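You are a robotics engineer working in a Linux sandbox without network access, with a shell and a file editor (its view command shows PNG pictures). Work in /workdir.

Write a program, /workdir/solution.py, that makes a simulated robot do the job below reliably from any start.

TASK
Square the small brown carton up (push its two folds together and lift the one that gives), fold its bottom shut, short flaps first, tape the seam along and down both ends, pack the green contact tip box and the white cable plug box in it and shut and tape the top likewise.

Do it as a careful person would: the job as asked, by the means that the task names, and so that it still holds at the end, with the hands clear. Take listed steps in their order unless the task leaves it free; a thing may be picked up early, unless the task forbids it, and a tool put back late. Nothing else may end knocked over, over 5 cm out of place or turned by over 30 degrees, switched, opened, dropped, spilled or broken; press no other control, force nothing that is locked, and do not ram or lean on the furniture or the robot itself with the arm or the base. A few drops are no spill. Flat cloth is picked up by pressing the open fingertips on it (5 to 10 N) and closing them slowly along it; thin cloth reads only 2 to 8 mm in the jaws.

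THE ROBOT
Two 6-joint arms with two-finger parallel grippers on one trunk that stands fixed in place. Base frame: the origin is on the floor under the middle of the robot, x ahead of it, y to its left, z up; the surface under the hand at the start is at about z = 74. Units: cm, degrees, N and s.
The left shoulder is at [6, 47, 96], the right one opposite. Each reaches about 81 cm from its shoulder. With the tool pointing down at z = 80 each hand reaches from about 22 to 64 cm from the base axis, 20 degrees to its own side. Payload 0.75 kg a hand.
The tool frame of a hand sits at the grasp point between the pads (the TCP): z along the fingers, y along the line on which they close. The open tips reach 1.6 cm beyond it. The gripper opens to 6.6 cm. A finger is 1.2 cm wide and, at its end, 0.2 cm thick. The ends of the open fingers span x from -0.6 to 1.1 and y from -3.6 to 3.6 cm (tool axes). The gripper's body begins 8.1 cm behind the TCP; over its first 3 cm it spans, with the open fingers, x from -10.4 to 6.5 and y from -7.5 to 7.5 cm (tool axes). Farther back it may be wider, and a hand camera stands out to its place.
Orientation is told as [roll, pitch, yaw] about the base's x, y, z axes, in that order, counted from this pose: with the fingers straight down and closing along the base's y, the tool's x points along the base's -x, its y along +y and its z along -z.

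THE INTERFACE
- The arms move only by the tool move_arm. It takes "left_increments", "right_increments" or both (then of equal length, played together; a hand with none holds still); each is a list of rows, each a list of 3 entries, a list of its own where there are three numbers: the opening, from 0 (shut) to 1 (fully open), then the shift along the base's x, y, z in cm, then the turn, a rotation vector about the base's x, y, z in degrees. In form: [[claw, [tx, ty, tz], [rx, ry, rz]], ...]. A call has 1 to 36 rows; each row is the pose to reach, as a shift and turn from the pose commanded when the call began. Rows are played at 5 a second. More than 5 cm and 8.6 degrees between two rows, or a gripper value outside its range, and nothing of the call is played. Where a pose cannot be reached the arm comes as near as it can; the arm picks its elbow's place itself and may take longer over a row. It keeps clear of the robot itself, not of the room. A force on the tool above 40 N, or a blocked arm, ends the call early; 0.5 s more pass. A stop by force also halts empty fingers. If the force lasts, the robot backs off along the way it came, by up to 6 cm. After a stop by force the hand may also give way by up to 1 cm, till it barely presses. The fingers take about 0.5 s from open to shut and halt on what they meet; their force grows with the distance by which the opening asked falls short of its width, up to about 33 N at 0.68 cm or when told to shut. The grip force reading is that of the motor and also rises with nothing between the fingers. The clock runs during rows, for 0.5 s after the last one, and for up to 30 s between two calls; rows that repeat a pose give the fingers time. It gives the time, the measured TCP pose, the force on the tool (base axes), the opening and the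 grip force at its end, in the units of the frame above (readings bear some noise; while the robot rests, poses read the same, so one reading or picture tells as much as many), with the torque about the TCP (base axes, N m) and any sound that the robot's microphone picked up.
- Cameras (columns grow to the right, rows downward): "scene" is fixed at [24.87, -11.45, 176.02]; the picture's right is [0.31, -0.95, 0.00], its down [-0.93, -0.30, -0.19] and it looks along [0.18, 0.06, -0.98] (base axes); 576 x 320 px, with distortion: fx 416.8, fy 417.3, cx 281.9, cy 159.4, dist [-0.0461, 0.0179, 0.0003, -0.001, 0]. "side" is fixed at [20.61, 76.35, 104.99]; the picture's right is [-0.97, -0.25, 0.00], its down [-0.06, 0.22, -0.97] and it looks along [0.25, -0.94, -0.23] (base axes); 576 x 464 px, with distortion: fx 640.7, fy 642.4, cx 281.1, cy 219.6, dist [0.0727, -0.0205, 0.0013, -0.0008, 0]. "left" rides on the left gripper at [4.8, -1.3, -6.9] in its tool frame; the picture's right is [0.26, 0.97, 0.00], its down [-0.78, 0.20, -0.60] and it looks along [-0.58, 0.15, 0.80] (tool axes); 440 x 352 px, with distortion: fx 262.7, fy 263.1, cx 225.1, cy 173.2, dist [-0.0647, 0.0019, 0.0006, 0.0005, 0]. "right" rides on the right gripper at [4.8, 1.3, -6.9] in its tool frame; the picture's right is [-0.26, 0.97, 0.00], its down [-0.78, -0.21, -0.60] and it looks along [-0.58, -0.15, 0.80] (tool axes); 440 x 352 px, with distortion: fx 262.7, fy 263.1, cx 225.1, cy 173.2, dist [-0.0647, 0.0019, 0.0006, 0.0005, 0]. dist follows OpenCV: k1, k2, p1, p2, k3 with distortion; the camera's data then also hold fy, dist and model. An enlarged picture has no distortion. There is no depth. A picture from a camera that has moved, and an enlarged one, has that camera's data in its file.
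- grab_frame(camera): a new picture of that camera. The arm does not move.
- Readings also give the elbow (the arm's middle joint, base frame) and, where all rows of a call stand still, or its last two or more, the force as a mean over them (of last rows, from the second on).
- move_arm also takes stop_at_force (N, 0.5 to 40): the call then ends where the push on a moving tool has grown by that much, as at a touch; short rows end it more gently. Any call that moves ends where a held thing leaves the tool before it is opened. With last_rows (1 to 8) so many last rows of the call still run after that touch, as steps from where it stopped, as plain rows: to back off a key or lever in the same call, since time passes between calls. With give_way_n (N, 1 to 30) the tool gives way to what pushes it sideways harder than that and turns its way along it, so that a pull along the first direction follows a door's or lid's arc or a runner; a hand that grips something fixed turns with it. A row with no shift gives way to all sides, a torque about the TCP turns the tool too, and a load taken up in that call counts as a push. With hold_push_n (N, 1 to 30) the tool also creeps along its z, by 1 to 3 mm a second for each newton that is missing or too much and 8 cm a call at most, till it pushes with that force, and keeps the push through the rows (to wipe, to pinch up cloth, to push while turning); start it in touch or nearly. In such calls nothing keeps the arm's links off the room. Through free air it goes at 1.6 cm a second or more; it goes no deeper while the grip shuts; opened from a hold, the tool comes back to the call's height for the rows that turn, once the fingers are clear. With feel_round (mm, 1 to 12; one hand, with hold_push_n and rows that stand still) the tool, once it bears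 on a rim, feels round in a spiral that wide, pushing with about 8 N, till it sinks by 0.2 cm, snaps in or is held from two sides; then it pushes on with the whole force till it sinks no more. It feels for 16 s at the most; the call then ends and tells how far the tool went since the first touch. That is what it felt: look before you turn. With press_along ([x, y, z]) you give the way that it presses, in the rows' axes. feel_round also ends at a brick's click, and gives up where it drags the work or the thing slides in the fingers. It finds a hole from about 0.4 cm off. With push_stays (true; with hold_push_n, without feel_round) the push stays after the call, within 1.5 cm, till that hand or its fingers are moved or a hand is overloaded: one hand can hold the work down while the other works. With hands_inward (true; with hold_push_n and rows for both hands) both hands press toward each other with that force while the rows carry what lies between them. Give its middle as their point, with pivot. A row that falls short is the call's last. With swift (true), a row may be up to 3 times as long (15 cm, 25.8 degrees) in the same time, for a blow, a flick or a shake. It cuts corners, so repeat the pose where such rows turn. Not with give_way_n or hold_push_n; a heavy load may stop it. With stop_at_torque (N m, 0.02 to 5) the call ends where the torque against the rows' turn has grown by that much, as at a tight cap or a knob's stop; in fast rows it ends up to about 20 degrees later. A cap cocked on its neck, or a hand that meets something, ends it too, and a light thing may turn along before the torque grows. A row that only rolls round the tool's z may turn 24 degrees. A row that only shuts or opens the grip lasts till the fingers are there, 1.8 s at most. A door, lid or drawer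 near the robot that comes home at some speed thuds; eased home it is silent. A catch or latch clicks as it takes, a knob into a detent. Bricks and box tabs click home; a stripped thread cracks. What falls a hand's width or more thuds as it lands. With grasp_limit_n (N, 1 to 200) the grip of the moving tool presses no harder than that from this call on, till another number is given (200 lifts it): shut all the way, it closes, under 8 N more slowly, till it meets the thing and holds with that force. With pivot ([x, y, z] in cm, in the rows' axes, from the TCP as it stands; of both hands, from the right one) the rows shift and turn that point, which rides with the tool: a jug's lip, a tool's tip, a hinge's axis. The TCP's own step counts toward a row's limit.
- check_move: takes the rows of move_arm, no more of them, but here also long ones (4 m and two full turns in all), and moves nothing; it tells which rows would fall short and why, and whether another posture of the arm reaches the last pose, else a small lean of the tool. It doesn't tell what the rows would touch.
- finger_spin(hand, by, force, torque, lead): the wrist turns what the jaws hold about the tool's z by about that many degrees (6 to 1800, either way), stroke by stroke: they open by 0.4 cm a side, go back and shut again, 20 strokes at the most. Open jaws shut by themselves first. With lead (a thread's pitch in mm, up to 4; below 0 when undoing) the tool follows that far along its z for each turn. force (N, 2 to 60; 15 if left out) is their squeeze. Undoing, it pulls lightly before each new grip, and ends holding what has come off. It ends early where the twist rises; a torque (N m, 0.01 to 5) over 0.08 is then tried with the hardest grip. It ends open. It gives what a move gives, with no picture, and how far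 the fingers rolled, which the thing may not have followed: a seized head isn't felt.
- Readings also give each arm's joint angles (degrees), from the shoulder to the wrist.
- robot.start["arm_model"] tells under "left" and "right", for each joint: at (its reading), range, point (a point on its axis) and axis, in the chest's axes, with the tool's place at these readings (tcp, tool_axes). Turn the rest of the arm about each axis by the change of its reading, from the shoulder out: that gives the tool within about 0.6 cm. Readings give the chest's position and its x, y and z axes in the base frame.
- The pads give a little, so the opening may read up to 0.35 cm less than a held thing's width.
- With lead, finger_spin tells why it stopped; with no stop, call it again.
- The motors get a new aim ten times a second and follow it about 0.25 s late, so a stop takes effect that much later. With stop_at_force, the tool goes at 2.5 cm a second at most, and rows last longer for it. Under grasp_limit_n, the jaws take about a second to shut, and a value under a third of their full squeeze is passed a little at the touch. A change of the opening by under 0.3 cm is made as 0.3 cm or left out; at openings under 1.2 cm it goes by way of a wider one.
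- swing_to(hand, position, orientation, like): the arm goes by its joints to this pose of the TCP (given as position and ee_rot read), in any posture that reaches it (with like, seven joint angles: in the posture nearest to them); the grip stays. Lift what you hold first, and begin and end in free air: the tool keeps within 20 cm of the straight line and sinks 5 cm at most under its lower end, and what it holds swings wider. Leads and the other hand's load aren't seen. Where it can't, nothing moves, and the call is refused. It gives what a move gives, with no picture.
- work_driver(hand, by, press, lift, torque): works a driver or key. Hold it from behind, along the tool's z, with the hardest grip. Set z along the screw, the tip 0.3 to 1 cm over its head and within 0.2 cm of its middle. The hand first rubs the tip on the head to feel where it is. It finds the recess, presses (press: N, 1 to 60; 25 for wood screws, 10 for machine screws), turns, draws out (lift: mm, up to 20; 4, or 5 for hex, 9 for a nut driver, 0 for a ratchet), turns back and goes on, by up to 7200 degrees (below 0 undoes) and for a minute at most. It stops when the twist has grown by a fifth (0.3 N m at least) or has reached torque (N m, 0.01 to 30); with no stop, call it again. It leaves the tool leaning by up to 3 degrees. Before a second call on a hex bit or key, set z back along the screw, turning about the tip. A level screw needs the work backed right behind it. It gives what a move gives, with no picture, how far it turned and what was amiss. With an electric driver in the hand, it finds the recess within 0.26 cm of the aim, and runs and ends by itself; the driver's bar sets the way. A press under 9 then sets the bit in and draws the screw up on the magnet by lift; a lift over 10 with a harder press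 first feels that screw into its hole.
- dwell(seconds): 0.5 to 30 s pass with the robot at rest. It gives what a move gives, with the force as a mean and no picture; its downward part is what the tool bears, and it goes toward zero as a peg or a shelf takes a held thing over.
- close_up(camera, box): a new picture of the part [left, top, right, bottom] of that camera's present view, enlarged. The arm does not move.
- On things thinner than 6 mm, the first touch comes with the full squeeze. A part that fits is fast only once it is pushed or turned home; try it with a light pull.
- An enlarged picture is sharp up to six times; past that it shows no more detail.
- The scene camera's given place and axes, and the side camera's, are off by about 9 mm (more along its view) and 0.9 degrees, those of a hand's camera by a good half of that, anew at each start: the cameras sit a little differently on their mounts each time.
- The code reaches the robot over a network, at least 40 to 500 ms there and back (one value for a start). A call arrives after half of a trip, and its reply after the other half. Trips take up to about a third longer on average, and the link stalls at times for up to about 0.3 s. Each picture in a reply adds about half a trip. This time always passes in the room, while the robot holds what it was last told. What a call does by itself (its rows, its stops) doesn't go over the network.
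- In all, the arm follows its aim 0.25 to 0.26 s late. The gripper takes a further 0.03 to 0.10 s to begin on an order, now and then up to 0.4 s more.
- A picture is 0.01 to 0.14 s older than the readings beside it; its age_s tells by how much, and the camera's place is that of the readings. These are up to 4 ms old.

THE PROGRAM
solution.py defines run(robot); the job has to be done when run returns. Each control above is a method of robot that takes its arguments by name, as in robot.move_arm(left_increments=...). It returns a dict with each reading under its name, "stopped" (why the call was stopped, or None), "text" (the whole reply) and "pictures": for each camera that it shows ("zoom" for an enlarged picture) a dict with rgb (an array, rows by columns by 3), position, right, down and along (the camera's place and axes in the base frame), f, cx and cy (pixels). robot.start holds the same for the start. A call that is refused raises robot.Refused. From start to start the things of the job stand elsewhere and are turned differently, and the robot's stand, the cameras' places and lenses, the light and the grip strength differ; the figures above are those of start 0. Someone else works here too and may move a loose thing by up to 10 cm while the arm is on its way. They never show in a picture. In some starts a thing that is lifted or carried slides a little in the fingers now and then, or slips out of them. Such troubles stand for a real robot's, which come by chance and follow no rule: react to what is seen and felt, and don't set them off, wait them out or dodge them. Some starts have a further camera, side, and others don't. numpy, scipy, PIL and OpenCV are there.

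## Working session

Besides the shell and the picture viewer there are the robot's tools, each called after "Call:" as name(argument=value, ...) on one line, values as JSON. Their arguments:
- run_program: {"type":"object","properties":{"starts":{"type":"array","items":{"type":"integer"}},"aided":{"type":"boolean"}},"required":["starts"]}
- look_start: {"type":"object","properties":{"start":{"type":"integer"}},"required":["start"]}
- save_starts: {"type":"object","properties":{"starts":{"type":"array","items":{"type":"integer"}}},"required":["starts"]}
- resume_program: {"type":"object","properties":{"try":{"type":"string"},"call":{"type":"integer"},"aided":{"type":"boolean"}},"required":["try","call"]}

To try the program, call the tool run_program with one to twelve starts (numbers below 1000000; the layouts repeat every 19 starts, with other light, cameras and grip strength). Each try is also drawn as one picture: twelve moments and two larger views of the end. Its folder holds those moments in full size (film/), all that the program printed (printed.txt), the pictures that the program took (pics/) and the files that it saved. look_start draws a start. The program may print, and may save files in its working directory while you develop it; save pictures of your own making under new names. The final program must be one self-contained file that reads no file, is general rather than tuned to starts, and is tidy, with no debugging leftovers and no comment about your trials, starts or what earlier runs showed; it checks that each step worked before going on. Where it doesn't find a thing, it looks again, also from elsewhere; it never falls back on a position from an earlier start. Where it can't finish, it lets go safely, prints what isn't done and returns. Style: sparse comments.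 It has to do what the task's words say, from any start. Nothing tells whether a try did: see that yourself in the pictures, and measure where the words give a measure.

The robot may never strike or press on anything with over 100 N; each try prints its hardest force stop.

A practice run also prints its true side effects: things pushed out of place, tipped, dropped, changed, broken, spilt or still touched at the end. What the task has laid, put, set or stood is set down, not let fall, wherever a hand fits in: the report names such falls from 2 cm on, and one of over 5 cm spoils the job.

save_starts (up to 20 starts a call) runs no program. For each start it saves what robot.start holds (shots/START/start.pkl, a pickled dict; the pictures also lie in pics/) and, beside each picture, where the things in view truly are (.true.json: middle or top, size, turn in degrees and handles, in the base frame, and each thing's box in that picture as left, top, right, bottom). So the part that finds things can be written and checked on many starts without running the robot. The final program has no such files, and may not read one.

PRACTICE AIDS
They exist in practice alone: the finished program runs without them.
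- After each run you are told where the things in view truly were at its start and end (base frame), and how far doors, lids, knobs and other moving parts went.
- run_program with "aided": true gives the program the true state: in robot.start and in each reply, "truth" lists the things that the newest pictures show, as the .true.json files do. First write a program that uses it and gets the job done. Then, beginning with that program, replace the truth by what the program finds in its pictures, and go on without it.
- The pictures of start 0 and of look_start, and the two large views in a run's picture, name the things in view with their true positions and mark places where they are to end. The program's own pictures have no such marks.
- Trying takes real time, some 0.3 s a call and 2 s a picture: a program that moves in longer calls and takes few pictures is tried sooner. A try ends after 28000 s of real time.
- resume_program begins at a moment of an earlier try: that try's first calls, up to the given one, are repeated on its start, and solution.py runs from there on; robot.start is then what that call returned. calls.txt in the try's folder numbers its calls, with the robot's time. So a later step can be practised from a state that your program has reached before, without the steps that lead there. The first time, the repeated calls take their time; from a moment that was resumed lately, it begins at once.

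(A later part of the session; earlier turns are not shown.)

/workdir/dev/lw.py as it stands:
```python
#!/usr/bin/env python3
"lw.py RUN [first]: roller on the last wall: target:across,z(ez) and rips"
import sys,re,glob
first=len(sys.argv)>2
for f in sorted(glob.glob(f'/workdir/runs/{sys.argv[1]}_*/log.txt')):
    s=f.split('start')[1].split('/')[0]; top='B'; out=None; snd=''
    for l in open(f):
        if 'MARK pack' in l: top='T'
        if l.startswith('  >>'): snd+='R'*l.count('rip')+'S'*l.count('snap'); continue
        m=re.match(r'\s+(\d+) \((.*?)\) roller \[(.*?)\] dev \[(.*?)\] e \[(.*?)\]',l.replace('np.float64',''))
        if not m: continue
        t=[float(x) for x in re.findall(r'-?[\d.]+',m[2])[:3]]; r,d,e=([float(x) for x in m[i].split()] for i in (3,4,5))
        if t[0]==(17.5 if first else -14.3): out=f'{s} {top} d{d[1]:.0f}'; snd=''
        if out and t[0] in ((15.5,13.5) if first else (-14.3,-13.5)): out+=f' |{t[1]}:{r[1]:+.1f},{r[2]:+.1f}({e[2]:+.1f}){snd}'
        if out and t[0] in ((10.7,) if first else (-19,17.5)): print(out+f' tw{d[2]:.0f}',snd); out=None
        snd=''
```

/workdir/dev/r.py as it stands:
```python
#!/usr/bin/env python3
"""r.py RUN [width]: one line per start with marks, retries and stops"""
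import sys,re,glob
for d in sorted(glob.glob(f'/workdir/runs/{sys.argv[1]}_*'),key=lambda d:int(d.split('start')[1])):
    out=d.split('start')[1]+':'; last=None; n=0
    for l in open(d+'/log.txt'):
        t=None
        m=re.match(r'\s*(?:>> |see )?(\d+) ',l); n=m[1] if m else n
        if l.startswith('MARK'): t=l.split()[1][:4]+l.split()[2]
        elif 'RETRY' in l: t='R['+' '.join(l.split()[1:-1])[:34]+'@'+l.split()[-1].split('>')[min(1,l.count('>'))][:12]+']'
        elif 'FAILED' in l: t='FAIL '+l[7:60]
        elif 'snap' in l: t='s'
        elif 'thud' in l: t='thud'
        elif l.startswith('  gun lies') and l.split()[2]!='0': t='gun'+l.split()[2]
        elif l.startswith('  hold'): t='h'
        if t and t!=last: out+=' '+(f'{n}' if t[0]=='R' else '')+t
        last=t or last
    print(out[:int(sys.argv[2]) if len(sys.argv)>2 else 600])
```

Call:
run_program(starts=[775809,318253,923837,446618,859928,921490,812092,660188,36306,579992,310300,808291], aided=true)

```text
start 775809: the program ran to its end; ended at 1182 s after 699 calls; force stops 0; side effects: none; picture: runs/106_start775809/film.png
truly, at the start (base frame, cm): green contact tip box middle [46.7, 13.8, 75.7], turned 57.0 degrees; small brown carton inside top [44.1, -10.1, 82.8], turned -72.0 degrees; white cable plug box middle [58.4, 14.1, 76.2], turned 93.0 degrees; small brown carton left bottom flap middle [38.7, -8.2, 74.9], turned to 0.0 degrees (shut 90.0, open 0.0); small brown carton front bottom flap middle [39.4, -11.6, 74.2], turned to 0.0 degrees (shut 90.0, open 0.0); small brown carton left wall middle [47.3, -5.4, 74.9], turned to 2.0 degrees (shut 90.0, open 0.0); small brown carton back bottom flap middle [44.5, -27.8, 75.2], turned to 0.0 degrees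 (shut 90.0, open 0.0); small brown carton right bottom flap middle [46.0, -31.0, 74.5], turned to -0.0 degrees (shut 90.0, open 0.0); small brown carton back wall middle [53.5, -25.0, 75.2], turned to 178.0 degrees (shut 90.0, open 0.0); small brown carton left top flap middle [55.8, -2.7, 74.9], turned to 0.0 degrees (shut 90.0, open 0.0); small brown carton right wall middle [54.6, -28.3, 74.5], turned to 2.0 degrees (shut 90.0, open 0.0); small brown carton front top flap middle [57.3, -5.9, 74.2], turned to 0.0 degrees (shut 90.0, open 0.0); small brown carton back top flap middle [62.4, -22.1, 75.2], turned to 0.0 degrees (shut 90.0, open 0.0); small brown carton right top flap middle [63.1, -25.6, 74.5], turned to -0.0 degrees (shut 90.0, open 0.0)
truly, at the end (base frame, cm): small brown carton middle [41.3, -18.4, 79.2], turned 132.0 degrees; green contact tip box middle [50.7, -9.9, 76.5], turned 136.0 degrees; small brown carton inside top [47.7, -12.6, 74.8], turned 132.0 degrees; white cable plug box middle [45.0, -15.4, 77.0], turned 132.0 degrees
truly, parts that move: small brown carton left bottom flap turns from 90 (shut) to 0 (open) degrees: 0 at the start, 0 to 118.8 on the way, 89.7 at the end; small brown carton front bottom flap turns from 90 (shut) to 0 (open) degrees: 0 at the start, -1.1 to 90.3 on the way, 90 at the end; small brown carton left wall turns from 90 (shut) to 0 (open) degrees: 2 at the start, 2 to 135 on the way, 89.1 at the end; small brown carton back bottom flap turns from 90 (shut) to 0 (open) degrees: 0 at the start, -2.6 to 90.3 on the way, 90 at the end; small brown carton right bottom flap turns from 90 (shut) to 0 (open) degrees: -0 at the start, -0 to 117.4 on the way, 89.7 at the end; small brown carton back wall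 turns from 90 (shut) to 0 (open) degrees: 178 at the start, 45 to 178 on the way, 90.9 at the end; small brown carton left top flap turns from 90 (shut) to 0 (open) degrees: 0 at the start, 0 to 119.2 on the way, 90 at the end; small brown carton right wall turns from 90 (shut) to 0 (open) degrees: 2 at the start, 2 to 135 on the way, 89.1 at the end

start 318253: the program ran to its end; ended at 1481 s after 707 calls; force stops 0; side effects: none; picture: runs/106_start318253/film.png
truly, at the start (base frame, cm): green contact tip box middle [48.6, 15.7, 75.7], turned 107.0 degrees; small brown carton inside top [49.5, -16.7, 82.8], turned -91.0 degrees; white cable plug box middle [63.1, 6.2, 76.2], turned -92.0 degrees; small brown carton front bottom flap middle [44.5, -16.6, 74.2], turned to 0.0 degrees (shut 90.0, open 0.0); small brown carton left bottom flap middle [45.0, -13.1, 74.9], turned to 0.0 degrees (shut 90.0, open 0.0); small brown carton back bottom flap middle [44.2, -33.6, 75.2], turned to 0.0 degrees (shut 90.0, open 0.0); small brown carton left wall middle [54.0, -13.3, 74.9], turned to 2.0 degrees (shut 90.0, open 0.0); small brown carton right bottom flap middle [44.5, -37.2, 74.5], turned to -0.0 degrees (shut 90.0, open 0.0); small brown carton back wall middle [53.6, -33.8, 75.2], turned to 178.0 degrees (shut 90.0, open 0.0); small brown carton right wall middle [53.5, -37.4, 74.5], turned to 2.0 degrees (shut 90.0, open 0.0); small brown carton left top flap middle [63.0, -13.5, 74.9], turned to 0.0 degrees (shut 90.0, open 0.0); small brown carton front top flap middle [63.3, -17.0, 74.2], turned to 0.0 degrees (shut 90.0, open 0.0); small brown carton back top flap middle [63.0, -34.0, 75.2], turned to 0.0 degrees (shut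 90.0, open 0.0); small brown carton right top flap middle [62.5, -37.5, 74.5], turned to -0.0 degrees (shut 90.0, open 0.0)
truly, at the end (base frame, cm): small brown carton middle [41.1, -19.0, 79.2], turned 131.0 degrees; green contact tip box middle [50.8, -10.4, 76.5], turned 130.0 degrees; small brown carton inside top [47.7, -13.3, 74.8], turned 131.0 degrees; white cable plug box middle [44.6, -15.7, 77.0], turned -48.0 degrees
truly, parts that move: small brown carton front bottom flap turns from 90 (shut) to 0 (open) degrees: 0 at the start, -0.2 to 90.3 on the way, 90 at the end; small brown carton left bottom flap turns from 90 (shut) to 0 (open) degrees: 0 at the start, 0 to 118.7 on the way, 89.7 at the end; small brown carton back bottom flap turns from 90 (shut) to 0 (open) degrees: 0 at the start, -2.6 to 90.3 on the way, 90 at the end; small brown carton left wall turns from 90 (shut) to 0 (open) degrees: 2 at the start, 2 to 135 on the way, 88.8 at the end; small brown carton right bottom flap turns from 90 (shut) to 0 (open) degrees: -0 at the start, -0 to 112.6 on the way, 89.7 at the end; small brown carton back wall turns from 90 (shut) to 0 (open) degrees: 178 at the start, 45 to 178 on the way, 91.2 at the end; small brown carton right wall turns from 90 (shut) to 0 (open) degrees: 2 at the start, 2 to 135 on the way, 88.8 at the end; small brown carton left top flap turns from 90 (shut) to 0 (open) degrees: 0 at the start, 0 to 118.6 on the way, 90 at the end

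start 923837: the program ran to its end; ended at 1141 s after 689 calls; force stops 0; side effects: none; picture: runs/106_start923837/film.png
truly, at the start (base frame, cm): small brown carton middle [46.1, -7.1, 74.2], turned -90.0 degrees; green contact tip box middle [40.8, 17.8, 75.7], turned 77.0 degrees; small brown carton inside top [41.7, -7.2, 82.8], turned -90.0 degrees; white cable plug box middle [56.5, 21.0, 76.2], turned -20.0 degrees; small brown carton left bottom flap middle [37.1, -3.7, 74.9], turned to 0.0 degrees (shut 90.0, open 0.0); small brown carton front bottom flap middle [36.8, -7.2, 74.2], turned to 0.0 degrees (shut 90.0, open 0.0); small brown carton left wall middle [46.1, -3.6, 74.9], turned to 2.0 degrees (shut 90.0, open 0.0); small brown carton back bottom flap middle [36.9, -24.2, 75.2], turned to 0.0 degrees (shut 90.0, open 0.0); small brown carton back wall middle [46.3, -24.1, 75.2], turned to 178.0 degrees (shut 90.0, open 0.0); small brown carton left top flap middle [55.1, -3.6, 74.9], turned to 0.0 degrees (shut 90.0, open 0.0); small brown carton front top flap middle [55.5, -7.1, 74.2], turned to 0.0 degrees (shut 90.0, open 0.0); small brown carton back top flap middle [55.6, -24.1, 75.2], turned to 0.0 degrees (shut 90.0, open 0.0)
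truly, at the end (base frame, cm): small brown carton middle [32.5, -21.7, 79.2], turned 131.0 degrees; green contact tip box middle [42.0, -13.4, 76.5], turned 134.0 degrees; small brown carton inside top [39.0, -16.0, 74.8], turned 131.0 degrees; white cable plug box middle [36.3, -18.7, 77.0], turned -49.0 degrees; red tape gun middle [45.9, -54.7, 76.9], turned 7.0 degrees; folded orange t-shirt middle [51.0, 46.6, 76.9], turned -89.0 degrees
truly, parts that move: small brown carton left bottom flap turns from 90 (shut) to 0 (open) degrees: 0 at the start, 0 to 118.8 on the way, 89.7 at the end; small brown carton front bottom flap turns from 90 (shut) to 0 (open) degrees: 0 at the start, -0.1 to 90.3 on the way, 90 at the end; small brown carton left wall turns from 90 (shut) to 0 (open) degrees: 2 at the start, 2 to 135 on the way, 88.8 at the end; small brown carton back bottom flap turns from 90 (shut) to 0 (open) degrees: 0 at the start, -2.5 to 90.3 on the way, 90 at the end; small brown carton back wall turns from 90 (shut) to 0 (open) degrees: 178 at the start, 45 to 178 on the way, 91.2 at the end; small brown carton left top flap turns from 90 (shut) to 0 (open) degrees: 0 at the start, 0 to 118.4 on the way, 90 at the end; small brown carton front top flap turns from 90 (shut) to 0 (open) degrees: 0 at the start, -1.4 to 90.3 on the way, 90.1 at the end; small brown carton back top flap turns from 90 (shut) to 0 (open) degrees: 0 at the start, -1.2 to 90.3 on the way, 90.3 at the end

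start 446618: the program ran to its end; ended at 1295 s after 705 calls; force stops 0; side effects: none; picture: runs/106_start446618/film.png
truly, at the start (base frame, cm): green contact tip box middle [38.2, 9.6, 75.7], turned 139.0 degrees; small brown carton inside top [38.2, -25.8, 82.8], turned -103.0 degrees; white cable plug box middle [54.9, 1.2, 76.2], turned -30.0 degrees; folded orange t-shirt middle [51.0, 36.6, 76.9], turned -89.0 degrees; small brown carton left bottom flap middle [34.5, -21.4, 74.9], turned to 0.0 degrees (shut 90.0, open 0.0); small brown carton front bottom flap middle [33.3, -24.7, 74.2], turned to 0.0 degrees (shut 90.0, open 0.0); folded orange t-shirt middle [51.6, 35.8, 74.9], turned -91.0 degrees; small brown carton left wall middle [43.3, -23.3, 74.9], turned to 2.0 degrees (shut 90.0, open 0.0); small brown carton back bottom flap middle [29.7, -41.3, 75.2], turned to 0.0 degrees (shut 90.0, open 0.0); small brown carton back wall middle [38.8, -43.3, 75.2], turned to 178.0 degrees (shut 90.0, open 0.0); small brown carton right bottom flap middle [29.3, -44.8, 74.5], turned to -0.0 degrees (shut 90.0, open 0.0); small brown carton left top flap middle [52.0, -25.3, 74.9], turned to 0.0 degrees (shut 90.0, open 0.0); small brown carton front top flap middle [51.7, -28.8, 74.2], turned to 0.0 degrees (shut 90.0, open 0.0); small brown carton right wall middle [38.1, -46.8, 74.5], turned to 2.0 degrees (shut 90.0, open 0.0); small brown carton back top flap middle [48.0, -45.4, 75.2], turned to 0.0 degrees (shut 90.0, open 0.0); small brown carton right top flap middle [46.8, -48.7, 74.5], turned to -0.0 degrees (shut 90.0, open 0.0)
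truly, at the end (base frame, cm): small brown carton middle [33.4, -21.3, 79.2], turned 132.0 degrees; green contact tip box middle [42.3, -12.9, 76.5], turned 136.0 degrees; small brown carton inside top [39.8, -15.5, 74.8], turned 132.0 degrees; white cable plug box middle [37.1, -18.3, 77.0], turned -48.0 degrees
truly, parts that move: small brown carton left bottom flap turns from 90 (shut) to 0 (open) degrees: 0 at the start, 0 to 119.1 on the way, 89.7 at the end; small brown carton front bottom flap turns from 90 (shut) to 0 (open) degrees: 0 at the start, -1.1 to 90.3 on the way, 90 at the end; small brown carton left wall turns from 90 (shut) to 0 (open) degrees: 2 at the start, 2 to 135 on the way, 89.2 at the end; small brown carton back bottom flap turns from 90 (shut) to 0 (open) degrees: 0 at the start, -2.5 to 90.3 on the way, 90 at the end; small brown carton back wall turns from 90 (shut) to 0 (open) degrees: 178 at the start, 45 to 178 on the way, 90.8 at the end; small brown carton right bottom flap turns from 90 (shut) to 0 (open) degrees: -0 at the start, -1.2 to 118 on the way, 89.7 at the end; small brown carton left top flap turns from 90 (shut) to 0 (open) degrees: 0 at the start, 0 to 119.6 on the way, 90 at the end; small brown carton front top flap turns from 90 (shut) to 0 (open) degrees: 0 at the start, -1.7 to 90.3 on the way, 90.2 at the end

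start 859928: the program ran to its end; ended at 1270 s after 712 calls; force stops 0; side effects: none; picture: runs/106_start859928/film.png
truly, at the start (base frame, cm): small brown carton middle [42.6, -12.7, 74.2], turned -75.0 degrees; green contact tip box middle [42.8, 25.3, 75.7], turned 3.0 degrees; small brown carton inside top [38.3, -13.9, 82.8], turned -75.0 degrees; white cable plug box middle [55.4, 13.8, 76.2], turned 111.0 degrees; small brown carton front bottom flap middle [33.5, -15.1, 74.2], turned to 0.0 degrees (shut 90.0, open 0.0); small brown carton left bottom flap middle [33.0, -11.7, 74.9], turned to 0.0 degrees (shut 90.0, open 0.0); small brown carton left wall middle [41.7, -9.3, 74.9], turned to 2.0 degrees (shut 90.0, open 0.0); small brown carton back bottom flap middle [37.9, -31.6, 75.2], turned to 0.0 degrees (shut 90.0, open 0.0); small brown carton back wall middle [47.0, -29.2, 75.2], turned to 178.0 degrees (shut 90.0, open 0.0); small brown carton left top flap middle [50.4, -7.0, 74.9], turned to 0.0 degrees (shut 90.0, open 0.0); small brown carton front top flap middle [51.7, -10.3, 74.2], turned to 0.0 degrees (shut 90.0, open 0.0); small brown carton back top flap middle [56.0, -26.7, 75.2], turned to 0.0 degrees (shut 90.0, open 0.0); red tape gun middle [53.2, -48.1, 76.9], turned 10.0 degrees
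truly, at the end (base frame, cm): small brown carton middle [33.0, -21.8, 79.2], turned 132.0 degrees; green contact tip box middle [42.8, -13.3, 76.5], turned -46.0 degrees; small brown carton inside top [39.5, -16.0, 74.8], turned 132.0 degrees; white cable plug box middle [36.8, -18.6, 77.0], turned 133.0 degrees; folded orange t-shirt middle [51.0, 51.6, 76.9], turned -89.0 degrees; folded orange t-shirt middle [51.6, 50.8, 74.9], turned -91.0 degrees
truly, parts that move: small brown carton front bottom flap turns from 90 (shut) to 0 (open) degrees: 0 at the start, -0.9 to 90.3 on the way, 90 at the end; small brown carton left bottom flap turns from 90 (shut) to 0 (open) degrees: 0 at the start, 0 to 117.9 on the way, 89.7 at the end; small brown carton left wall turns from 90 (shut) to 0 (open) degrees: 2 at the start, 2 to 135 on the way, 89.2 at the end; small brown carton back bottom flap turns from 90 (shut) to 0 (open) degrees: 0 at the start, -2.6 to 90.3 on the way, 90 at the end; small brown carton back wall turns from 90 (shut) to 0 (open) degrees: 178 at the start, 45 to 178 on the way, 90.8 at the end; small brown carton left top flap turns from 90 (shut) to 0 (open) degrees: 0 at the start, 0 to 119.1 on the way, 90 at the end; small brown carton front top flap turns from 90 (shut) to 0 (open) degrees: 0 at the start, -1 to 90.3 on the way, 90.2 at the end; small brown carton back top flap turns from 90 (shut) to 0 (open) degrees: 0 at the start, -1.4 to 90.3 on the way, 90.3 at the end

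start 921490: the program ran to its end; ended at 1229 s after 689 calls; force stops 0; side effects: none; picture: runs/106_start921490/film.png
truly, at the start (base frame, cm): small brown carton middle [47.8, -13.4, 74.2], turned -79.0 degrees; green contact tip box middle [40.5, 10.5, 75.7], turned 66.0 degrees; small brown carton inside top [43.4, -14.3, 82.8], turned -79.0 degrees; white cable plug box middle [58.4, 18.2, 76.2], turned 133.0 degrees; small brown carton left bottom flap middle [38.2, -11.7, 74.9], turned to 0.0 degrees (shut 90.0, open 0.0); small brown carton front bottom flap middle [38.6, -15.3, 74.2], turned to 0.0 degrees (shut 90.0, open 0.0); small brown carton left wall middle [47.1, -9.9, 74.9], turned to 2.0 degrees (shut 90.0, open 0.0); small brown carton back bottom flap middle [41.9, -31.9, 75.2], turned to 0.0 degrees (shut 90.0, open 0.0); small brown carton back wall middle [51.1, -30.0, 75.2], turned to 178.0 degrees (shut 90.0, open 0.0); small brown carton right bottom flap middle [43.0, -35.3, 74.5], turned to -0.0 degrees (shut 90.0, open 0.0); small brown carton left top flap middle [55.9, -8.2, 74.9], turned to 0.0 degrees (shut 90.0, open 0.0); small brown carton front top flap middle [57.0, -11.5, 74.2], turned to 0.0 degrees (shut 90.0, open 0.0); small brown carton right wall middle [51.8, -33.5, 74.5], turned to 2.0 degrees (shut 90.0, open 0.0); small brown carton back top flap middle [60.3, -28.2, 75.2], turned to 0.0 degrees (shut 90.0, open 0.0); small brown carton right top flap middle [60.7, -31.7, 74.5], turned to -0.0 degrees (shut 90.0, open 0.0); folded orange t-shirt middle [56.0, 46.6, 76.9], turned -89.0 degrees
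truly, at the end (base frame, cm): small brown carton middle [31.3, -15.0, 79.2], turned 131.0 degrees; small brown carton inside top [37.9, -9.4, 74.8], turned 131.0 degrees; white cable plug box middle [35.6, -12.3, 77.0], turned 128.0 degrees
truly, parts that move: small brown carton left bottom flap turns from 90 (shut) to 0 (open) degrees: 0 at the start, 0 to 119.2 on the way, 89.7 at the end; small brown carton front bottom flap turns from 90 (shut) to 0 (open) degrees: 0 at the start, -0.1 to 90.3 on the way, 90 at the end; small brown carton left wall turns from 90 (shut) to 0 (open) degrees: 2 at the start, 2 to 135 on the way, 89.1 at the end; small brown carton back bottom flap turns from 90 (shut) to 0 (open) degrees: 0 at the start, -3.4 to 90.3 on the way, 90 at the end; small brown carton back wall turns from 90 (shut) to 0 (open) degrees: 178 at the start, 45 to 178 on the way, 90.9 at the end; small brown carton right bottom flap turns from 90 (shut) to 0 (open) degrees: -0 at the start, -0.5 to 119.2 on the way, 89.7 at the end; small brown carton left top flap turns from 90 (shut) to 0 (open) degrees: 0 at the start, 0 to 119.1 on the way, 88.3 at the end; small brown carton front top flap turns from 90 (shut) to 0 (open) degrees: 0 at the start, -2.1 to 90.3 on the way, 55.2 at the end

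start 812092: the program ran to its end; ended at 1201 s after 693 calls; force stops 0; side effects: none; picture: runs/106_start812092/film.png
truly, at the start (base frame, cm): green contact tip box middle [37.1, -3.1, 75.7], turned -113.0 degrees; small brown carton inside top [45.1, -30.7, 82.8], turned -82.0 degrees; white cable plug box middle [55.0, 2.4, 76.2], turned -81.0 degrees; small brown carton front bottom flap middle [40.2, -31.4, 74.2], turned to 0.0 degrees (shut 90.0, open 0.0); small brown carton left bottom flap middle [40.1, -27.9, 74.9], turned to 0.0 degrees (shut 90.0, open 0.0); small brown carton back bottom flap middle [42.6, -48.2, 75.2], turned to 0.0 degrees (shut 90.0, open 0.0); small brown carton left wall middle [49.0, -26.6, 74.9], turned to 2.0 degrees (shut 90.0, open 0.0); small brown carton back wall middle [51.9, -46.9, 75.2], turned to 178.0 degrees (shut 90.0, open 0.0); folded orange t-shirt middle [51.0, 31.6, 76.9], turned -89.0 degrees; small brown carton right bottom flap middle [43.5, -51.6, 74.5], turned to -0.0 degrees (shut 90.0, open 0.0); folded orange t-shirt middle [51.6, 30.8, 74.9], turned -91.0 degrees; small brown carton right wall middle [52.4, -50.4, 74.5], turned to 2.0 degrees (shut 90.0, open 0.0); small brown carton left top flap middle [57.9, -25.3, 74.9], turned to 0.0 degrees (shut 90.0, open 0.0); small brown carton front top flap middle [58.8, -28.8, 74.2], turned to 0.0 degrees (shut 90.0, open 0.0); small brown carton back top flap middle [61.2, -45.6, 75.2], turned to 0.0 degrees (shut 90.0, open 0.0); small brown carton right top flap middle [61.3, -49.1, 74.5], turned to -0.0 degrees (shut 90.0, open 0.0)
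truly, at the end (base frame, cm): small brown carton middle [32.8, -21.8, 79.2], turned 132.0 degrees; green contact tip box middle [41.7, -12.9, 76.5], turned -47.0 degrees; small brown carton inside top [39.3, -16.1, 74.8], turned 132.0 degrees; white cable plug box middle [36.6, -18.7, 77.0], turned -47.0 degrees
truly, parts that move: small brown carton front bottom flap turns from 90 (shut) to 0 (open) degrees: 0 at the start, -0.7 to 90.3 on the way, 90 at the end; small brown carton left bottom flap turns from 90 (shut) to 0 (open) degrees: 0 at the start, 0 to 117.9 on the way, 89.7 at the end; small brown carton back bottom flap turns from 90 (shut) to 0 (open) degrees: 0 at the start, -2.6 to 90.3 on the way, 90 at the end; small brown carton left wall turns from 90 (shut) to 0 (open) degrees: 2 at the start, 2 to 135 on the way, 89.3 at the end; small brown carton back wall turns from 90 (shut) to 0 (open) degrees: 178 at the start, 45 to 178 on the way, 90.7 at the end; small brown carton right bottom flap turns from 90 (shut) to 0 (open) degrees: -0 at the start, -0.7 to 114.3 on the way, 89.7 at the end; small brown carton right wall turns from 90 (shut) to 0 (open) degrees: 2 at the start, 2 to 135 on the way, 89.3 at the end; small brown carton left top flap turns from 90 (shut) to 0 (open) degrees: 0 at the start, 0 to 119.1 on the way, 90 at the end

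start 660188: the program ran to its end; ended at 1521 s after 715 calls; force stops 0; side effects: none; picture: runs/106_start660188/film.png
truly, at the start (base frame, cm): small brown carton middle [49.6, -18.6, 74.2], turned -81.0 degrees; green contact tip box middle [44.0, 16.5, 75.7], turned -127.0 degrees; small brown carton inside top [45.2, -19.3, 82.8], turned -81.0 degrees; white cable plug box middle [58.8, 11.3, 76.2], turned 82.0 degrees; small brown carton left bottom flap middle [40.1, -16.5, 74.9], turned to 0.0 degrees (shut 90.0, open 0.0); small brown carton front bottom flap middle [40.3, -20.1, 74.2], turned to 0.0 degrees (shut 90.0, open 0.0); small brown carton left wall middle [49.0, -15.1, 74.9], turned to 2.0 degrees (shut 90.0, open 0.0); small brown carton back bottom flap middle [43.0, -36.8, 75.2], turned to 0.0 degrees (shut 90.0, open 0.0); small brown carton right bottom flap middle [44.0, -40.2, 74.5], turned to -0.0 degrees (shut 90.0, open 0.0); small brown carton back wall middle [52.3, -35.3, 75.2], turned to 178.0 degrees (shut 90.0, open 0.0); small brown carton left top flap middle [57.9, -13.7, 74.9], turned to 0.0 degrees (shut 90.0, open 0.0); small brown carton front top flap middle [58.8, -17.1, 74.2], turned to 0.0 degrees (shut 90.0, open 0.0)
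truly, at the end (base frame, cm): small brown carton middle [35.8, -21.1, 79.2], turned 132.0 degrees; green contact tip box middle [44.9, -12.2, 76.5], turned 133.0 degrees; small brown carton inside top [42.3, -15.3, 74.8], turned 132.0 degrees; white cable plug box middle [39.9, -17.8, 77.0], turned 133.0 degrees
truly, parts that move: small brown carton left bottom flap turns from 90 (shut) to 0 (open) degrees: 0 at the start, 0 to 119.8 on the way, 89.7 at the end; small brown carton front bottom flap turns from 90 (shut) to 0 (open) degrees: 0 at the start, -0.6 to 90.3 on the way, 90 at the end; small brown carton left wall turns from 90 (shut) to 0 (open) degrees: 2 at the start, 2 to 135 on the way, 88.1 at the end; small brown carton back bottom flap turns from 90 (shut) to 0 (open) degrees: 0 at the start, -2.7 to 90.3 on the way, 90 at the end; small brown carton right bottom flap turns from 90 (shut) to 0 (open) degrees: -0 at the start, -0 to 119 on the way, 89.7 at the end; small brown carton back wall turns from 90 (shut) to 0 (open) degrees: 178 at the start, 45 to 178 on the way, 91.9 at the end; small brown carton left top flap turns from 90 (shut) to 0 (open) degrees: 0 at the start, 0 to 119.3 on the way, 90 at the end; small brown carton front top flap turns from 90 (shut) to 0 (open) degrees: 0 at the start, -1.9 to 90.3 on the way, 90.1 at the end

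start 36306: the program ran to its end; ended at 1384 s after 735 calls; force stops 0; side effects: none; picture: runs/106_start36306/film.png
truly, at the start (base frame, cm): green contact tip box middle [30.8, 4.5, 75.7], turned -165.0 degrees; small brown carton inside top [29.3, -23.0, 82.8], turned -85.0 degrees; white cable plug box middle [47.7, 4.0, 76.2], turned -125.0 degrees; folded orange t-shirt middle [46.0, 36.6, 76.9], turned -89.0 degrees; small brown carton back wall middle [35.1, -39.5, 75.2], turned to 178.0 degrees (shut 90.0, open 0.0); small brown carton back bottom flap middle [25.8, -40.3, 75.2], turned to 0.0 degrees (shut 90.0, open 0.0); small brown carton left wall middle [33.5, -19.1, 74.9], turned to 2.0 degrees (shut 90.0, open 0.0); small brown carton front bottom flap middle [24.4, -23.4, 74.2], turned to 0.0 degrees (shut 90.0, open 0.0); folded orange t-shirt middle [46.6, 35.8, 74.9], turned -91.0 degrees; small brown carton left bottom flap middle [24.5, -19.8, 74.9], turned to 0.0 degrees (shut 90.0, open 0.0); small brown carton right wall middle [35.4, -43.1, 74.5], turned to 2.0 degrees (shut 90.0, open 0.0); small brown carton back top flap middle [44.5, -38.8, 75.2], turned to 0.0 degrees (shut 90.0, open 0.0); small brown carton right bottom flap middle [26.5, -43.8, 74.5], turned to -0.0 degrees (shut 90.0, open 0.0); small brown carton front top flap middle [43.1, -21.8, 74.2], turned to 0.0 degrees (shut 90.0, open 0.0); small brown carton left top flap middle [42.4, -18.4, 74.9], turned to 0.0 degrees (shut 90.0, open 0.0); small brown carton right top flap middle [44.4, -42.3, 74.5], turned to -0.0 degrees (shut 90.0, open 0.0)
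truly, at the end (base frame, cm): small brown carton middle [32.8, -21.5, 79.2], turned 131.0 degrees; green contact tip box middle [42.8, -13.4, 76.5], turned 132.0 degrees; small brown carton inside top [39.3, -15.8, 74.8], turned 131.0 degrees; white cable plug box middle [36.8, -18.4, 77.0], turned -50.0 degrees; red tape gun middle [42.5, -67.3, 76.9], turned -8.0 degrees; folded orange t-shirt middle [45.9, 36.7, 76.9], turned -88.0 degrees
truly, parts that move: small brown carton back wall turns from 90 (shut) to 0 (open) degrees: 178 at the start, 45 to 178 on the way, 91.3 at the end; small brown carton back bottom flap turns from 90 (shut) to 0 (open) degrees: 0 at the start, -3.3 to 90.3 on the way, 90 at the end; small brown carton left wall turns from 90 (shut) to 0 (open) degrees: 2 at the start, 2 to 135 on the way, 88.7 at the end; small brown carton front bottom flap turns from 90 (shut) to 0 (open) degrees: 0 at the start, -0.5 to 90.3 on the way, 90 at the end; small brown carton left bottom flap turns from 90 (shut) to 0 (open) degrees: 0 at the start, 0 to 119.1 on the way, 89.7 at the end; small brown carton right wall turns from 90 (shut) to 0 (open) degrees: 2 at the start, 2 to 135 on the way, 88.7 at the end; small brown carton back top flap turns from 90 (shut) to 0 (open) degrees: 0 at the start, -1.7 to 90.3 on the way, 90.3 at the end; small brown carton right bottom flap turns from 90 (shut) to 0 (open) degrees: -0 at the start, -0 to 113.7 on the way, 89.7 at the end

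start 579992: the program ran to its end; ended at 1178 s after 707 calls; force stops 0; side effects: none; picture: runs/106_start579992/film.png
truly, at the start (base frame, cm): small brown carton middle [50.1, -22.5, 74.2], turned -84.0 degrees; green contact tip box middle [42.6, 16.6, 75.7], turned -147.0 degrees; small brown carton inside top [45.7, -23.0, 82.8], turned -84.0 degrees; white cable plug box middle [57.3, 8.2, 76.2], turned 55.0 degrees; small brown carton left bottom flap middle [40.8, -20.0, 74.9], turned to 0.0 degrees (shut 90.0, open 0.0); small brown carton front bottom flap middle [40.8, -23.5, 74.2], turned to 0.0 degrees (shut 90.0, open 0.0); small brown carton left wall middle [49.8, -19.0, 74.9], turned to 2.0 degrees (shut 90.0, open 0.0); small brown carton back bottom flap middle [42.6, -40.4, 75.2], turned to 0.0 degrees (shut 90.0, open 0.0); small brown carton back wall middle [51.9, -39.4, 75.2], turned to 178.0 degrees (shut 90.0, open 0.0); small brown carton left top flap middle [58.7, -18.1, 74.9], turned to 0.0 degrees (shut 90.0, open 0.0); small brown carton right bottom flap middle [43.3, -43.9, 74.5], turned to -0.0 degrees (shut 90.0, open 0.0); small brown carton front top flap middle [59.5, -21.6, 74.2], turned to 0.0 degrees (shut 90.0, open 0.0); small brown carton back top flap middle [61.2, -38.5, 75.2], turned to 0.0 degrees (shut 90.0, open 0.0)
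truly, at the end (base frame, cm): small brown carton middle [35.8, -20.2, 79.2], turned 133.0 degrees; green contact tip box middle [44.3, -10.8, 76.5], turned -48.0 degrees; small brown carton inside top [42.2, -14.3, 74.8], turned 133.0 degrees; white cable plug box middle [39.5, -16.9, 77.0], turned 132.0 degrees; red tape gun middle [51.8, -58.7, 76.9], turned -9.0 degrees
truly, parts that move: small brown carton left bottom flap turns from 90 (shut) to 0 (open) degrees: 0 at the start, 0 to 118.4 on the way, 89.7 at the end; small brown carton front bottom flap turns from 90 (shut) to 0 (open) degrees: 0 at the start, -0.3 to 90.3 on the way, 90 at the end; small brown carton left wall turns from 90 (shut) to 0 (open) degrees: 2 at the start, 2 to 135 on the way, 88.4 at the end; small brown carton back bottom flap turns from 90 (shut) to 0 (open) degrees: 0 at the start, -4.6 to 90.3 on the way, 90 at the end; small brown carton back wall turns from 90 (shut) to 0 (open) degrees: 178 at the start, 45 to 178 on the way, 91.6 at the end; small brown carton left top flap turns from 90 (shut) to 0 (open) degrees: 0 at the start, 0 to 118.4 on the way, 90 at the end; small brown carton right bottom flap turns from 90 (shut) to 0 (open) degrees: -0 at the start, -0 to 119 on the way, 89.7 at the end; small brown carton front top flap turns from 90 (shut) to 0 (open) degrees: 0 at the start, -2.2 to 90.3 on the way, 90.2 at the end

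start 310300: the program ran to its end; ended at 1203 s after 710 calls; force stops 0; side effects: none; picture: runs/106_start310300/film.png
truly, at the start (base frame, cm): small brown carton middle [36.2, -7.4, 74.2], turned -84.0 degrees; green contact tip box middle [37.4, 21.5, 75.7], turned 102.0 degrees; small brown carton inside top [31.7, -7.8, 82.8], turned -84.0 degrees; white cable plug box middle [49.2, 14.2, 76.2], turned -141.0 degrees; small brown carton left wall middle [35.8, -3.9, 74.9], turned to 2.0 degrees (shut 90.0, open 0.0); small brown carton front bottom flap middle [26.8, -8.3, 74.2], turned to 0.0 degrees (shut 90.0, open 0.0); small brown carton left bottom flap middle [26.9, -4.8, 74.9], turned to 0.0 degrees (shut 90.0, open 0.0); small brown carton back wall middle [37.9, -24.3, 75.2], turned to 178.0 degrees (shut 90.0, open 0.0); small brown carton back bottom flap middle [28.5, -25.2, 75.2], turned to 0.0 degrees (shut 90.0, open 0.0); small brown carton left top flap middle [44.8, -3.0, 74.9], turned to 0.0 degrees (shut 90.0, open 0.0); small brown carton front top flap middle [45.5, -6.5, 74.2], turned to 0.0 degrees (shut 90.0, open 0.0); small brown carton back top flap middle [47.2, -23.4, 75.2], turned to 0.0 degrees (shut 90.0, open 0.0); folded orange t-shirt middle [46.0, 46.6, 76.9], turned -89.0 degrees; folded orange t-shirt middle [46.6, 45.8, 74.9], turned -91.0 degrees; carton leaflet middle [71.0, -21.0, 87.3], turned -90.0 degrees
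truly, at the end (base frame, cm): small brown carton middle [32.7, -21.7, 79.2], turned 131.0 degrees; green contact tip box middle [42.3, -13.4, 76.5], turned 132.0 degrees; small brown carton inside top [39.3, -16.0, 74.8], turned 131.0 degrees; white cable plug box middle [36.7, -18.9, 77.0], turned 130.0 degrees; folded orange t-shirt middle [46.0, 46.6, 76.9], turned -89.0 degrees; red tape gun middle [45.9, -54.8, 76.9], turned -1.0 degrees; folded orange t-shirt middle [46.6, 45.8, 74.9], turned -91.0 degrees
truly, parts that move: small brown carton left wall turns from 90 (shut) to 0 (open) degrees: 2 at the start, 2 to 135 on the way, 88.9 at the end; small brown carton front bottom flap turns from 90 (shut) to 0 (open) degrees: 0 at the start, 0 to 90.3 on the way, 90 at the end; small brown carton left bottom flap turns from 90 (shut) to 0 (open) degrees: 0 at the start, 0 to 118.3 on the way, 89.7 at the end; small brown carton back wall turns from 90 (shut) to 0 (open) degrees: 178 at the start, 45 to 178 on the way, 91.1 at the end; small brown carton back bottom flap turns from 90 (shut) to 0 (open) degrees: 0 at the start, -2.5 to 90.3 on the way, 90 at the end; small brown carton left top flap turns from 90 (shut) to 0 (open) degrees: 0 at the start, 0 to 117.6 on the way, 90 at the end; small brown carton front top flap turns from 90 (shut) to 0 (open) degrees: 0 at the start, -1.5 to 90.3 on the way, 90.2 at the end; small brown carton back top flap turns from 90 (shut) to 0 (open) degrees: 0 at the start, -1.8 to 90.3 on the way, 90.3 at the end

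start 808291: the program ran to its end; ended at 1396 s after 814 calls; force stops 0; side effects: none; picture: runs/106_start808291/film.png
truly, at the start (base frame, cm): small brown carton middle [39.8, -21.4, 74.2], turned -73.0 degrees; green contact tip box middle [36.1, 9.2, 75.7], turned 115.0 degrees; small brown carton inside top [35.6, -22.7, 82.8], turned -73.0 degrees; white cable plug box middle [51.3, 10.4, 76.2], turned -111.0 degrees; small brown carton back bottom flap middle [35.7, -40.4, 75.2], turned to 0.0 degrees (shut 90.0, open 0.0); small brown carton back wall middle [44.7, -37.7, 75.2], turned to 178.0 degrees (shut 90.0, open 0.0); small brown carton right bottom flap middle [37.1, -43.6, 74.5], turned to -0.0 degrees (shut 90.0, open 0.0); small brown carton right wall middle [45.7, -41.1, 74.5], turned to 2.0 degrees (shut 90.0, open 0.0); small brown carton front bottom flap middle [30.8, -24.1, 74.2], turned to 0.0 degrees (shut 90.0, open 0.0); small brown carton back top flap middle [53.7, -35.0, 75.2], turned to 0.0 degrees (shut 90.0, open 0.0); small brown carton left bottom flap middle [30.2, -20.6, 74.9], turned to 0.0 degrees (shut 90.0, open 0.0); small brown carton left wall middle [38.8, -18.0, 74.9], turned to 2.0 degrees (shut 90.0, open 0.0); small brown carton right top flap middle [54.3, -38.5, 74.5], turned to -0.0 degrees (shut 90.0, open 0.0); small brown carton left top flap middle [47.4, -15.5, 74.9], turned to 0.0 degrees (shut 90.0, open 0.0); small brown carton front top flap middle [48.8, -18.7, 74.2], turned to 0.0 degrees (shut 90.0, open 0.0); folded orange t-shirt middle [51.0, 36.6, 76.9], turned -89.0 degrees
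truly, at the end (base frame, cm): small brown carton middle [32.2, -22.2, 79.2], turned 130.0 degrees; green contact tip box middle [41.9, -13.7, 76.5], turned 132.0 degrees; small brown carton inside top [38.8, -16.6, 74.8], turned 130.0 degrees; white cable plug box middle [36.4, -19.1, 77.0], turned -51.0 degrees; red tape gun middle [46.8, -68.8, 76.9], turned -20.0 degrees
truly, parts that move: small brown carton back bottom flap turns from 90 (shut) to 0 (open) degrees: 0 at the start, -2.6 to 90.3 on the way, 90 at the end; small brown carton back wall turns from 90 (shut) to 0 (open) degrees: 178 at the start, 45 to 178 on the way, 91.5 at the end; small brown carton right bottom flap turns from 90 (shut) to 0 (open) degrees: -0 at the start, -0 to 114.7 on the way, 89.7 at the end; small brown carton right wall turns from 90 (shut) to 0 (open) degrees: 2 at the start, 2 to 135 on the way, 88.5 at the end; small brown carton front bottom flap turns from 90 (shut) to 0 (open) degrees: 0 at the start, -0.2 to 90.3 on the way, 90 at the end; small brown carton back top flap turns from 90 (shut) to 0 (open) degrees: 0 at the start, -2.1 to 90.3 on the way, 90.3 at the end; small brown carton left bottom flap turns from 90 (shut) to 0 (open) degrees: 0 at the start, 0 to 119.2 on the way, 89.7 at the end; small brown carton left wall turns from 90 (shut) to 0 (open) degrees: 2 at the start, 2 to 135 on the way, 88.5 at the end
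```

```bash
cd /workdir && dev/r.py 106 | cut -c1-400; dev/lw.py 106 | cut -c1-200; grep -h "RETRY\|FAILED" runs/106_*/log.txt | cut -c1-200 | sort | uniq -c
```

```text
36306: surv47 55R[a thing slipped out of the fingers@clear_boxes] clea96 squa176 stan198 shut310 h s tape422 turn469 pack524 shut624 h s tape735
310300: surv49 57R[a thing slipped out of the fingers@clear_boxes] clea78 squa161 stan183 shut297 h s tape403 turn451 pack505 shut602 h s tape710
318253: surv47 clea83 squa161 stan183 shut299 h s tape402 turn449 pack503 shut604 h s tape707
446618: surv46 clea74 squa158 stan181 shut295 h s tape404 turn453 pack508 shut606 h s tape705
579992: surv47 clea89 squa173 stan195 shut301 h s tape406 turn453 pack509 shut606 h s tape707
660188: surv47 clea87 squa169 stan191 shut301 h s tape408 turn457 pack509 shut610 h s tape715
775809: surv48 clea75 squa155 stan177 shut291 h s tape392 turn439 pack492 shut594 h s tape699
808291: surv46 clea74 squa153 stan173 shut284 h s tape394 turn442 pack496 shut592 h s h s tape814
812092: surv47 clea83 squa165 stan187 shut294 h s tape392 turn438 pack494 shut592 h s tape693
859928: surv48 clea76 squa168 stan191 shut304 h s tape408 turn457 pack512 shut608 h s tape712
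921490: surv47 clea62 squa154 stan176 shut292 h s tape397 turn446 pack500 shut597 h 624R[the roller has left the seam@lay_tape] s gun2 661R[the seam is not taped all along@tape] 669R[the left hand cannot reach its wor@tape] FAIL the left hand cannot reach its work @ attempt>tape>sh
923837: surv48 clea62 squa143 stan165 shut276 h s tape382 turn431 pack485 shut583 h s tape689
310300 B d11 |9.0:+0.9,-0.1(-0.4) |-0.3:+0.9,-1.1(-1.0)R |-1.9:+0.8,-1.9(-0.6)R |-3.5:+0.8,-3.2(-0.1) |-3.5:+0.8,-3.9(-0.4)R tw-4 S
310300 T d10 |9.0:+0.7,+0.3(-0.4) |-0.3:+0.6,-0.8(-1.0)R |-1.9:+0.7,-1.4(-0.2) |-1.9:+0.9,-2.3(-0.8)R |-3.5:+0.9,-3.0(+0.0) |-3.5:+0.7,-3.7(-0.2)R tw-4 S
318253 B d10 |9.0:-0.4,+0.1(-0.1) |-0.3:-0.3,-1.2(-1.0)R |-1.9:-0.2,-2.4(-0.9)R |-3.5:-0.1,-3.4(-0.3)R tw-3 S
318253 T d10 |9.0:+0.5,-0.6(-0.5) |-0.3:+0.4,-1.6(-1.2)R |-1.9:+0.3,-2.5(-0.9) |-1.9:+0.5,-2.7(-1.0) |-1.9:+0.6,-2.9(-0.9) |-3.5:+0.5,-3.6(+0.2)R tw-4 S
36306 B d5 |9.0:+0.9,+0.3(+0.1) |-0.3:+0.4,-0.9(-0.7)R |-1.9:+0.3,-1.9(-0.0)R |-3.5:+0.3,-3.5(+0.3)R tw-3 S
36306 T d8 |9.0:+0.2,-0.2(-0.3) |-0.3:+0.1,-1.4(-1.0)R |-1.9:-0.0,-2.6(-0.6)R |-3.5:-0.3,-4.1(-0.0)R tw-2 S
446618 B d-0 |9.0:+0.5,-0.7(-0.4) |-0.3:+0.7,-0.5(-0.1)R |-1.9:+0.6,-2.4(+0.1)R |-3.5:+0.2,-3.9(+0.4)R tw-0 S
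446618 T d2 |9.0:+0.8,-0.1(+0.0) |-0.3:+0.7,-0.7(-0.7)R |-1.9:+0.6,-1.6(+0.0)R |-3.5:+0.5,-3.8(-0.1)R tw-1 S
579992 B d14 |9.0:+0.2,-0.4(-0.2) |-0.3:+0.1,-1.2(-0.8)R |-1.9:-0.0,-2.7(-0.8)R |-3.5:+0.0,-3.8(-0.3)R tw0 S
579992 T d16 |9.0:+0.3,-0.3(-0.5) |-0.3:+0.1,-1.0(-1.1)R |-1.9:+0.3,-2.3(-0.7)R |-3.5:+0.6,-3.5(+0.0)R tw-2 S
660188 B d2 |9.0:+0.2,-0.8(-0.1) |-0.3:-0.4,-1.9(-0.5)R |-1.9:-0.1,-2.6(+0.4) |-1.9:-0.0,-3.5(+0.3) |-1.9:-0.3,-4.3(-0.3)R |-3.5:-0.2,-4.9(+0.6) |-3.5:-0.3,-5.5(+0.4) |-3.5:-0.7,-6.2(-0.2) tw-2 S
660188 T d10 |9.0:+0.2,-0.3(-0.1) |-0.3:+0.3,-1.5(-0.8)R |-1.9:+0.4,-2.1(-0.0) |-1.9:+0.4,-3.2(-0.5) |-1.9:+0.2,-3.7(-0.7)R |-3.5:+0.2,-4.2(+0.2) |-3.5:+0.3,-4.8(+0.1)RS tw-5 S
775809 B d4 |9.0:+0.2,+0.1(+0.0) |-0.3:-0.0,-0.9(-0.6)R |-1.9:+0.0,-1.9(-0.2)R |-3.5:+0.1,-3.4(+0.4) |-3.5:-0.0,-4.0(-0.1)R tw-3 S
775809 T d-0 |9.0:+0.3,-0.1(-0.3) |-0.3:+0.1,-0.9(-1.0)R |-1.9:+0.2,-1.2(-0.0) |-1.9:+0.2,-2.2(-0.3)R |-3.5:+0.1,-3.1(+0.0) |-3.5:+0.2,-3.9(-0.5)R tw-3 S
808291 B d10 |9.0:-0.5,-0.2(+0.2) |-0.3:-0.5,-2.2(-0.4)R |-1.9:-0.4,-3.5(-0.1)R |-3.5:-0.3,-4.7(+0.4) |-3.5:-0.6,-5.6(-0.0) |-3.5:-0.8,-5.8(-0.3) tw-4 S
808291 T d8 |9.0:+0.5,+0.4(-0.2) |-0.3:-0.1,-2.0(-0.8)R |-1.9:-1.1,-3.4(-0.4) |-1.9:-1.6,-4.1(-0.7) |-1.9:-2.0,-4.2(-0.7) |-3.5:-1.8,-5.1(+0.0) |-3.5:-2.2,-6.0(-0.2) |-3.5:-2.2,-5.9(-0.5) tw-5 S
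808291 T d9 |9.0:-0.4,+0.3(+0.1) |-0.3:-0.0,-2.0(-0.7)R |-1.9:-0.1,-2.9(-0.2) |-1.9:-0.1,-3.3(-0.4) |-1.9:-0.2,-3.8(-0.4)R |-3.5:-0.1,-4.7(+0.1)RS tw-6 S
812092 B d10 |9.0:+0.0,-0.6(+0.1) |-0.3:-0.0,-1.2(-0.4)R |-1.9:+0.2,-2.0(+0.2)R |-3.5:+0.1,-3.6(+0.5)R tw-2 S
812092 T d11 |9.0:+0.4,-0.2(-0.4) |-0.3:+0.3,-1.1(-0.9)R |-1.9:+0.3,-2.4(-0.6)R |-3.5:+0.5,-3.8(+0.0)R tw-4 S
859928 B d0 |9.0:+0.4,+0.1(+0.1) |-0.3:+0.5,-0.4(-0.4)R |-1.9:+0.5,-1.7(+0.1)R |-3.5:+0.5,-3.8(+0.1)R tw-3 S
859928 T d1 |9.0:+0.6,-0.1(-0.2) |-0.3:+0.4,-0.8(-0.7)R |-1.9:+0.4,-1.3(+0.2) |-1.9:+0.3,-1.9(+0.2)R |-3.5:+0.2,-3.7(+0.2)R tw-3 S
921490 B d8 |9.0:+1.0,-1.3(-0.9) |-0.3:+0.5,-1.8(-0.5)R |-1.9:+0.4,-2.6(+0.0) |-1.9:-0.0,-3.8(-0.6)R |-3.5:+0.1,-4.8(-0.2) |-3.5:+0.0,-5.0(-0.3) |-3.5:-0.1,-5.4(-0.5) tw-2 S
923837 B d10 |9.0:+0.0,-0.3(-0.4) |-0.3:-0.2,-1.3(-0.6)R |-1.9:-0.1,-3.0(-0.5)R |-3.5:+0.0,-5.2(-0.8)R tw-2 S
923837 T d12 |9.0:+0.2,+0.3(+0.1) |-0.3:+0.2,-1.2(-0.6)R |-1.9:+0.4,-2.8(-0.2)R |-3.5:+0.5,-4.3(+0.3)R tw-5 S
      2   RETRY a thing slipped out of the fingers attempt>clear_boxes>pick_box>move>_play2>play
      4   RETRY the left hand cannot reach its work attempt>tape>shut_flaps>pinch_long_flap>pinch>approach><lambda>>choose
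      1   RETRY the roller has left the seam tape>lay_tape>roll
      1   RETRY the seam is not taped all along attempt>tape
      1 FAILED the left hand cannot reach its work @ attempt>tape>shut_flaps>pinch_long_flap>pinch>approach><lambda>>choose
```

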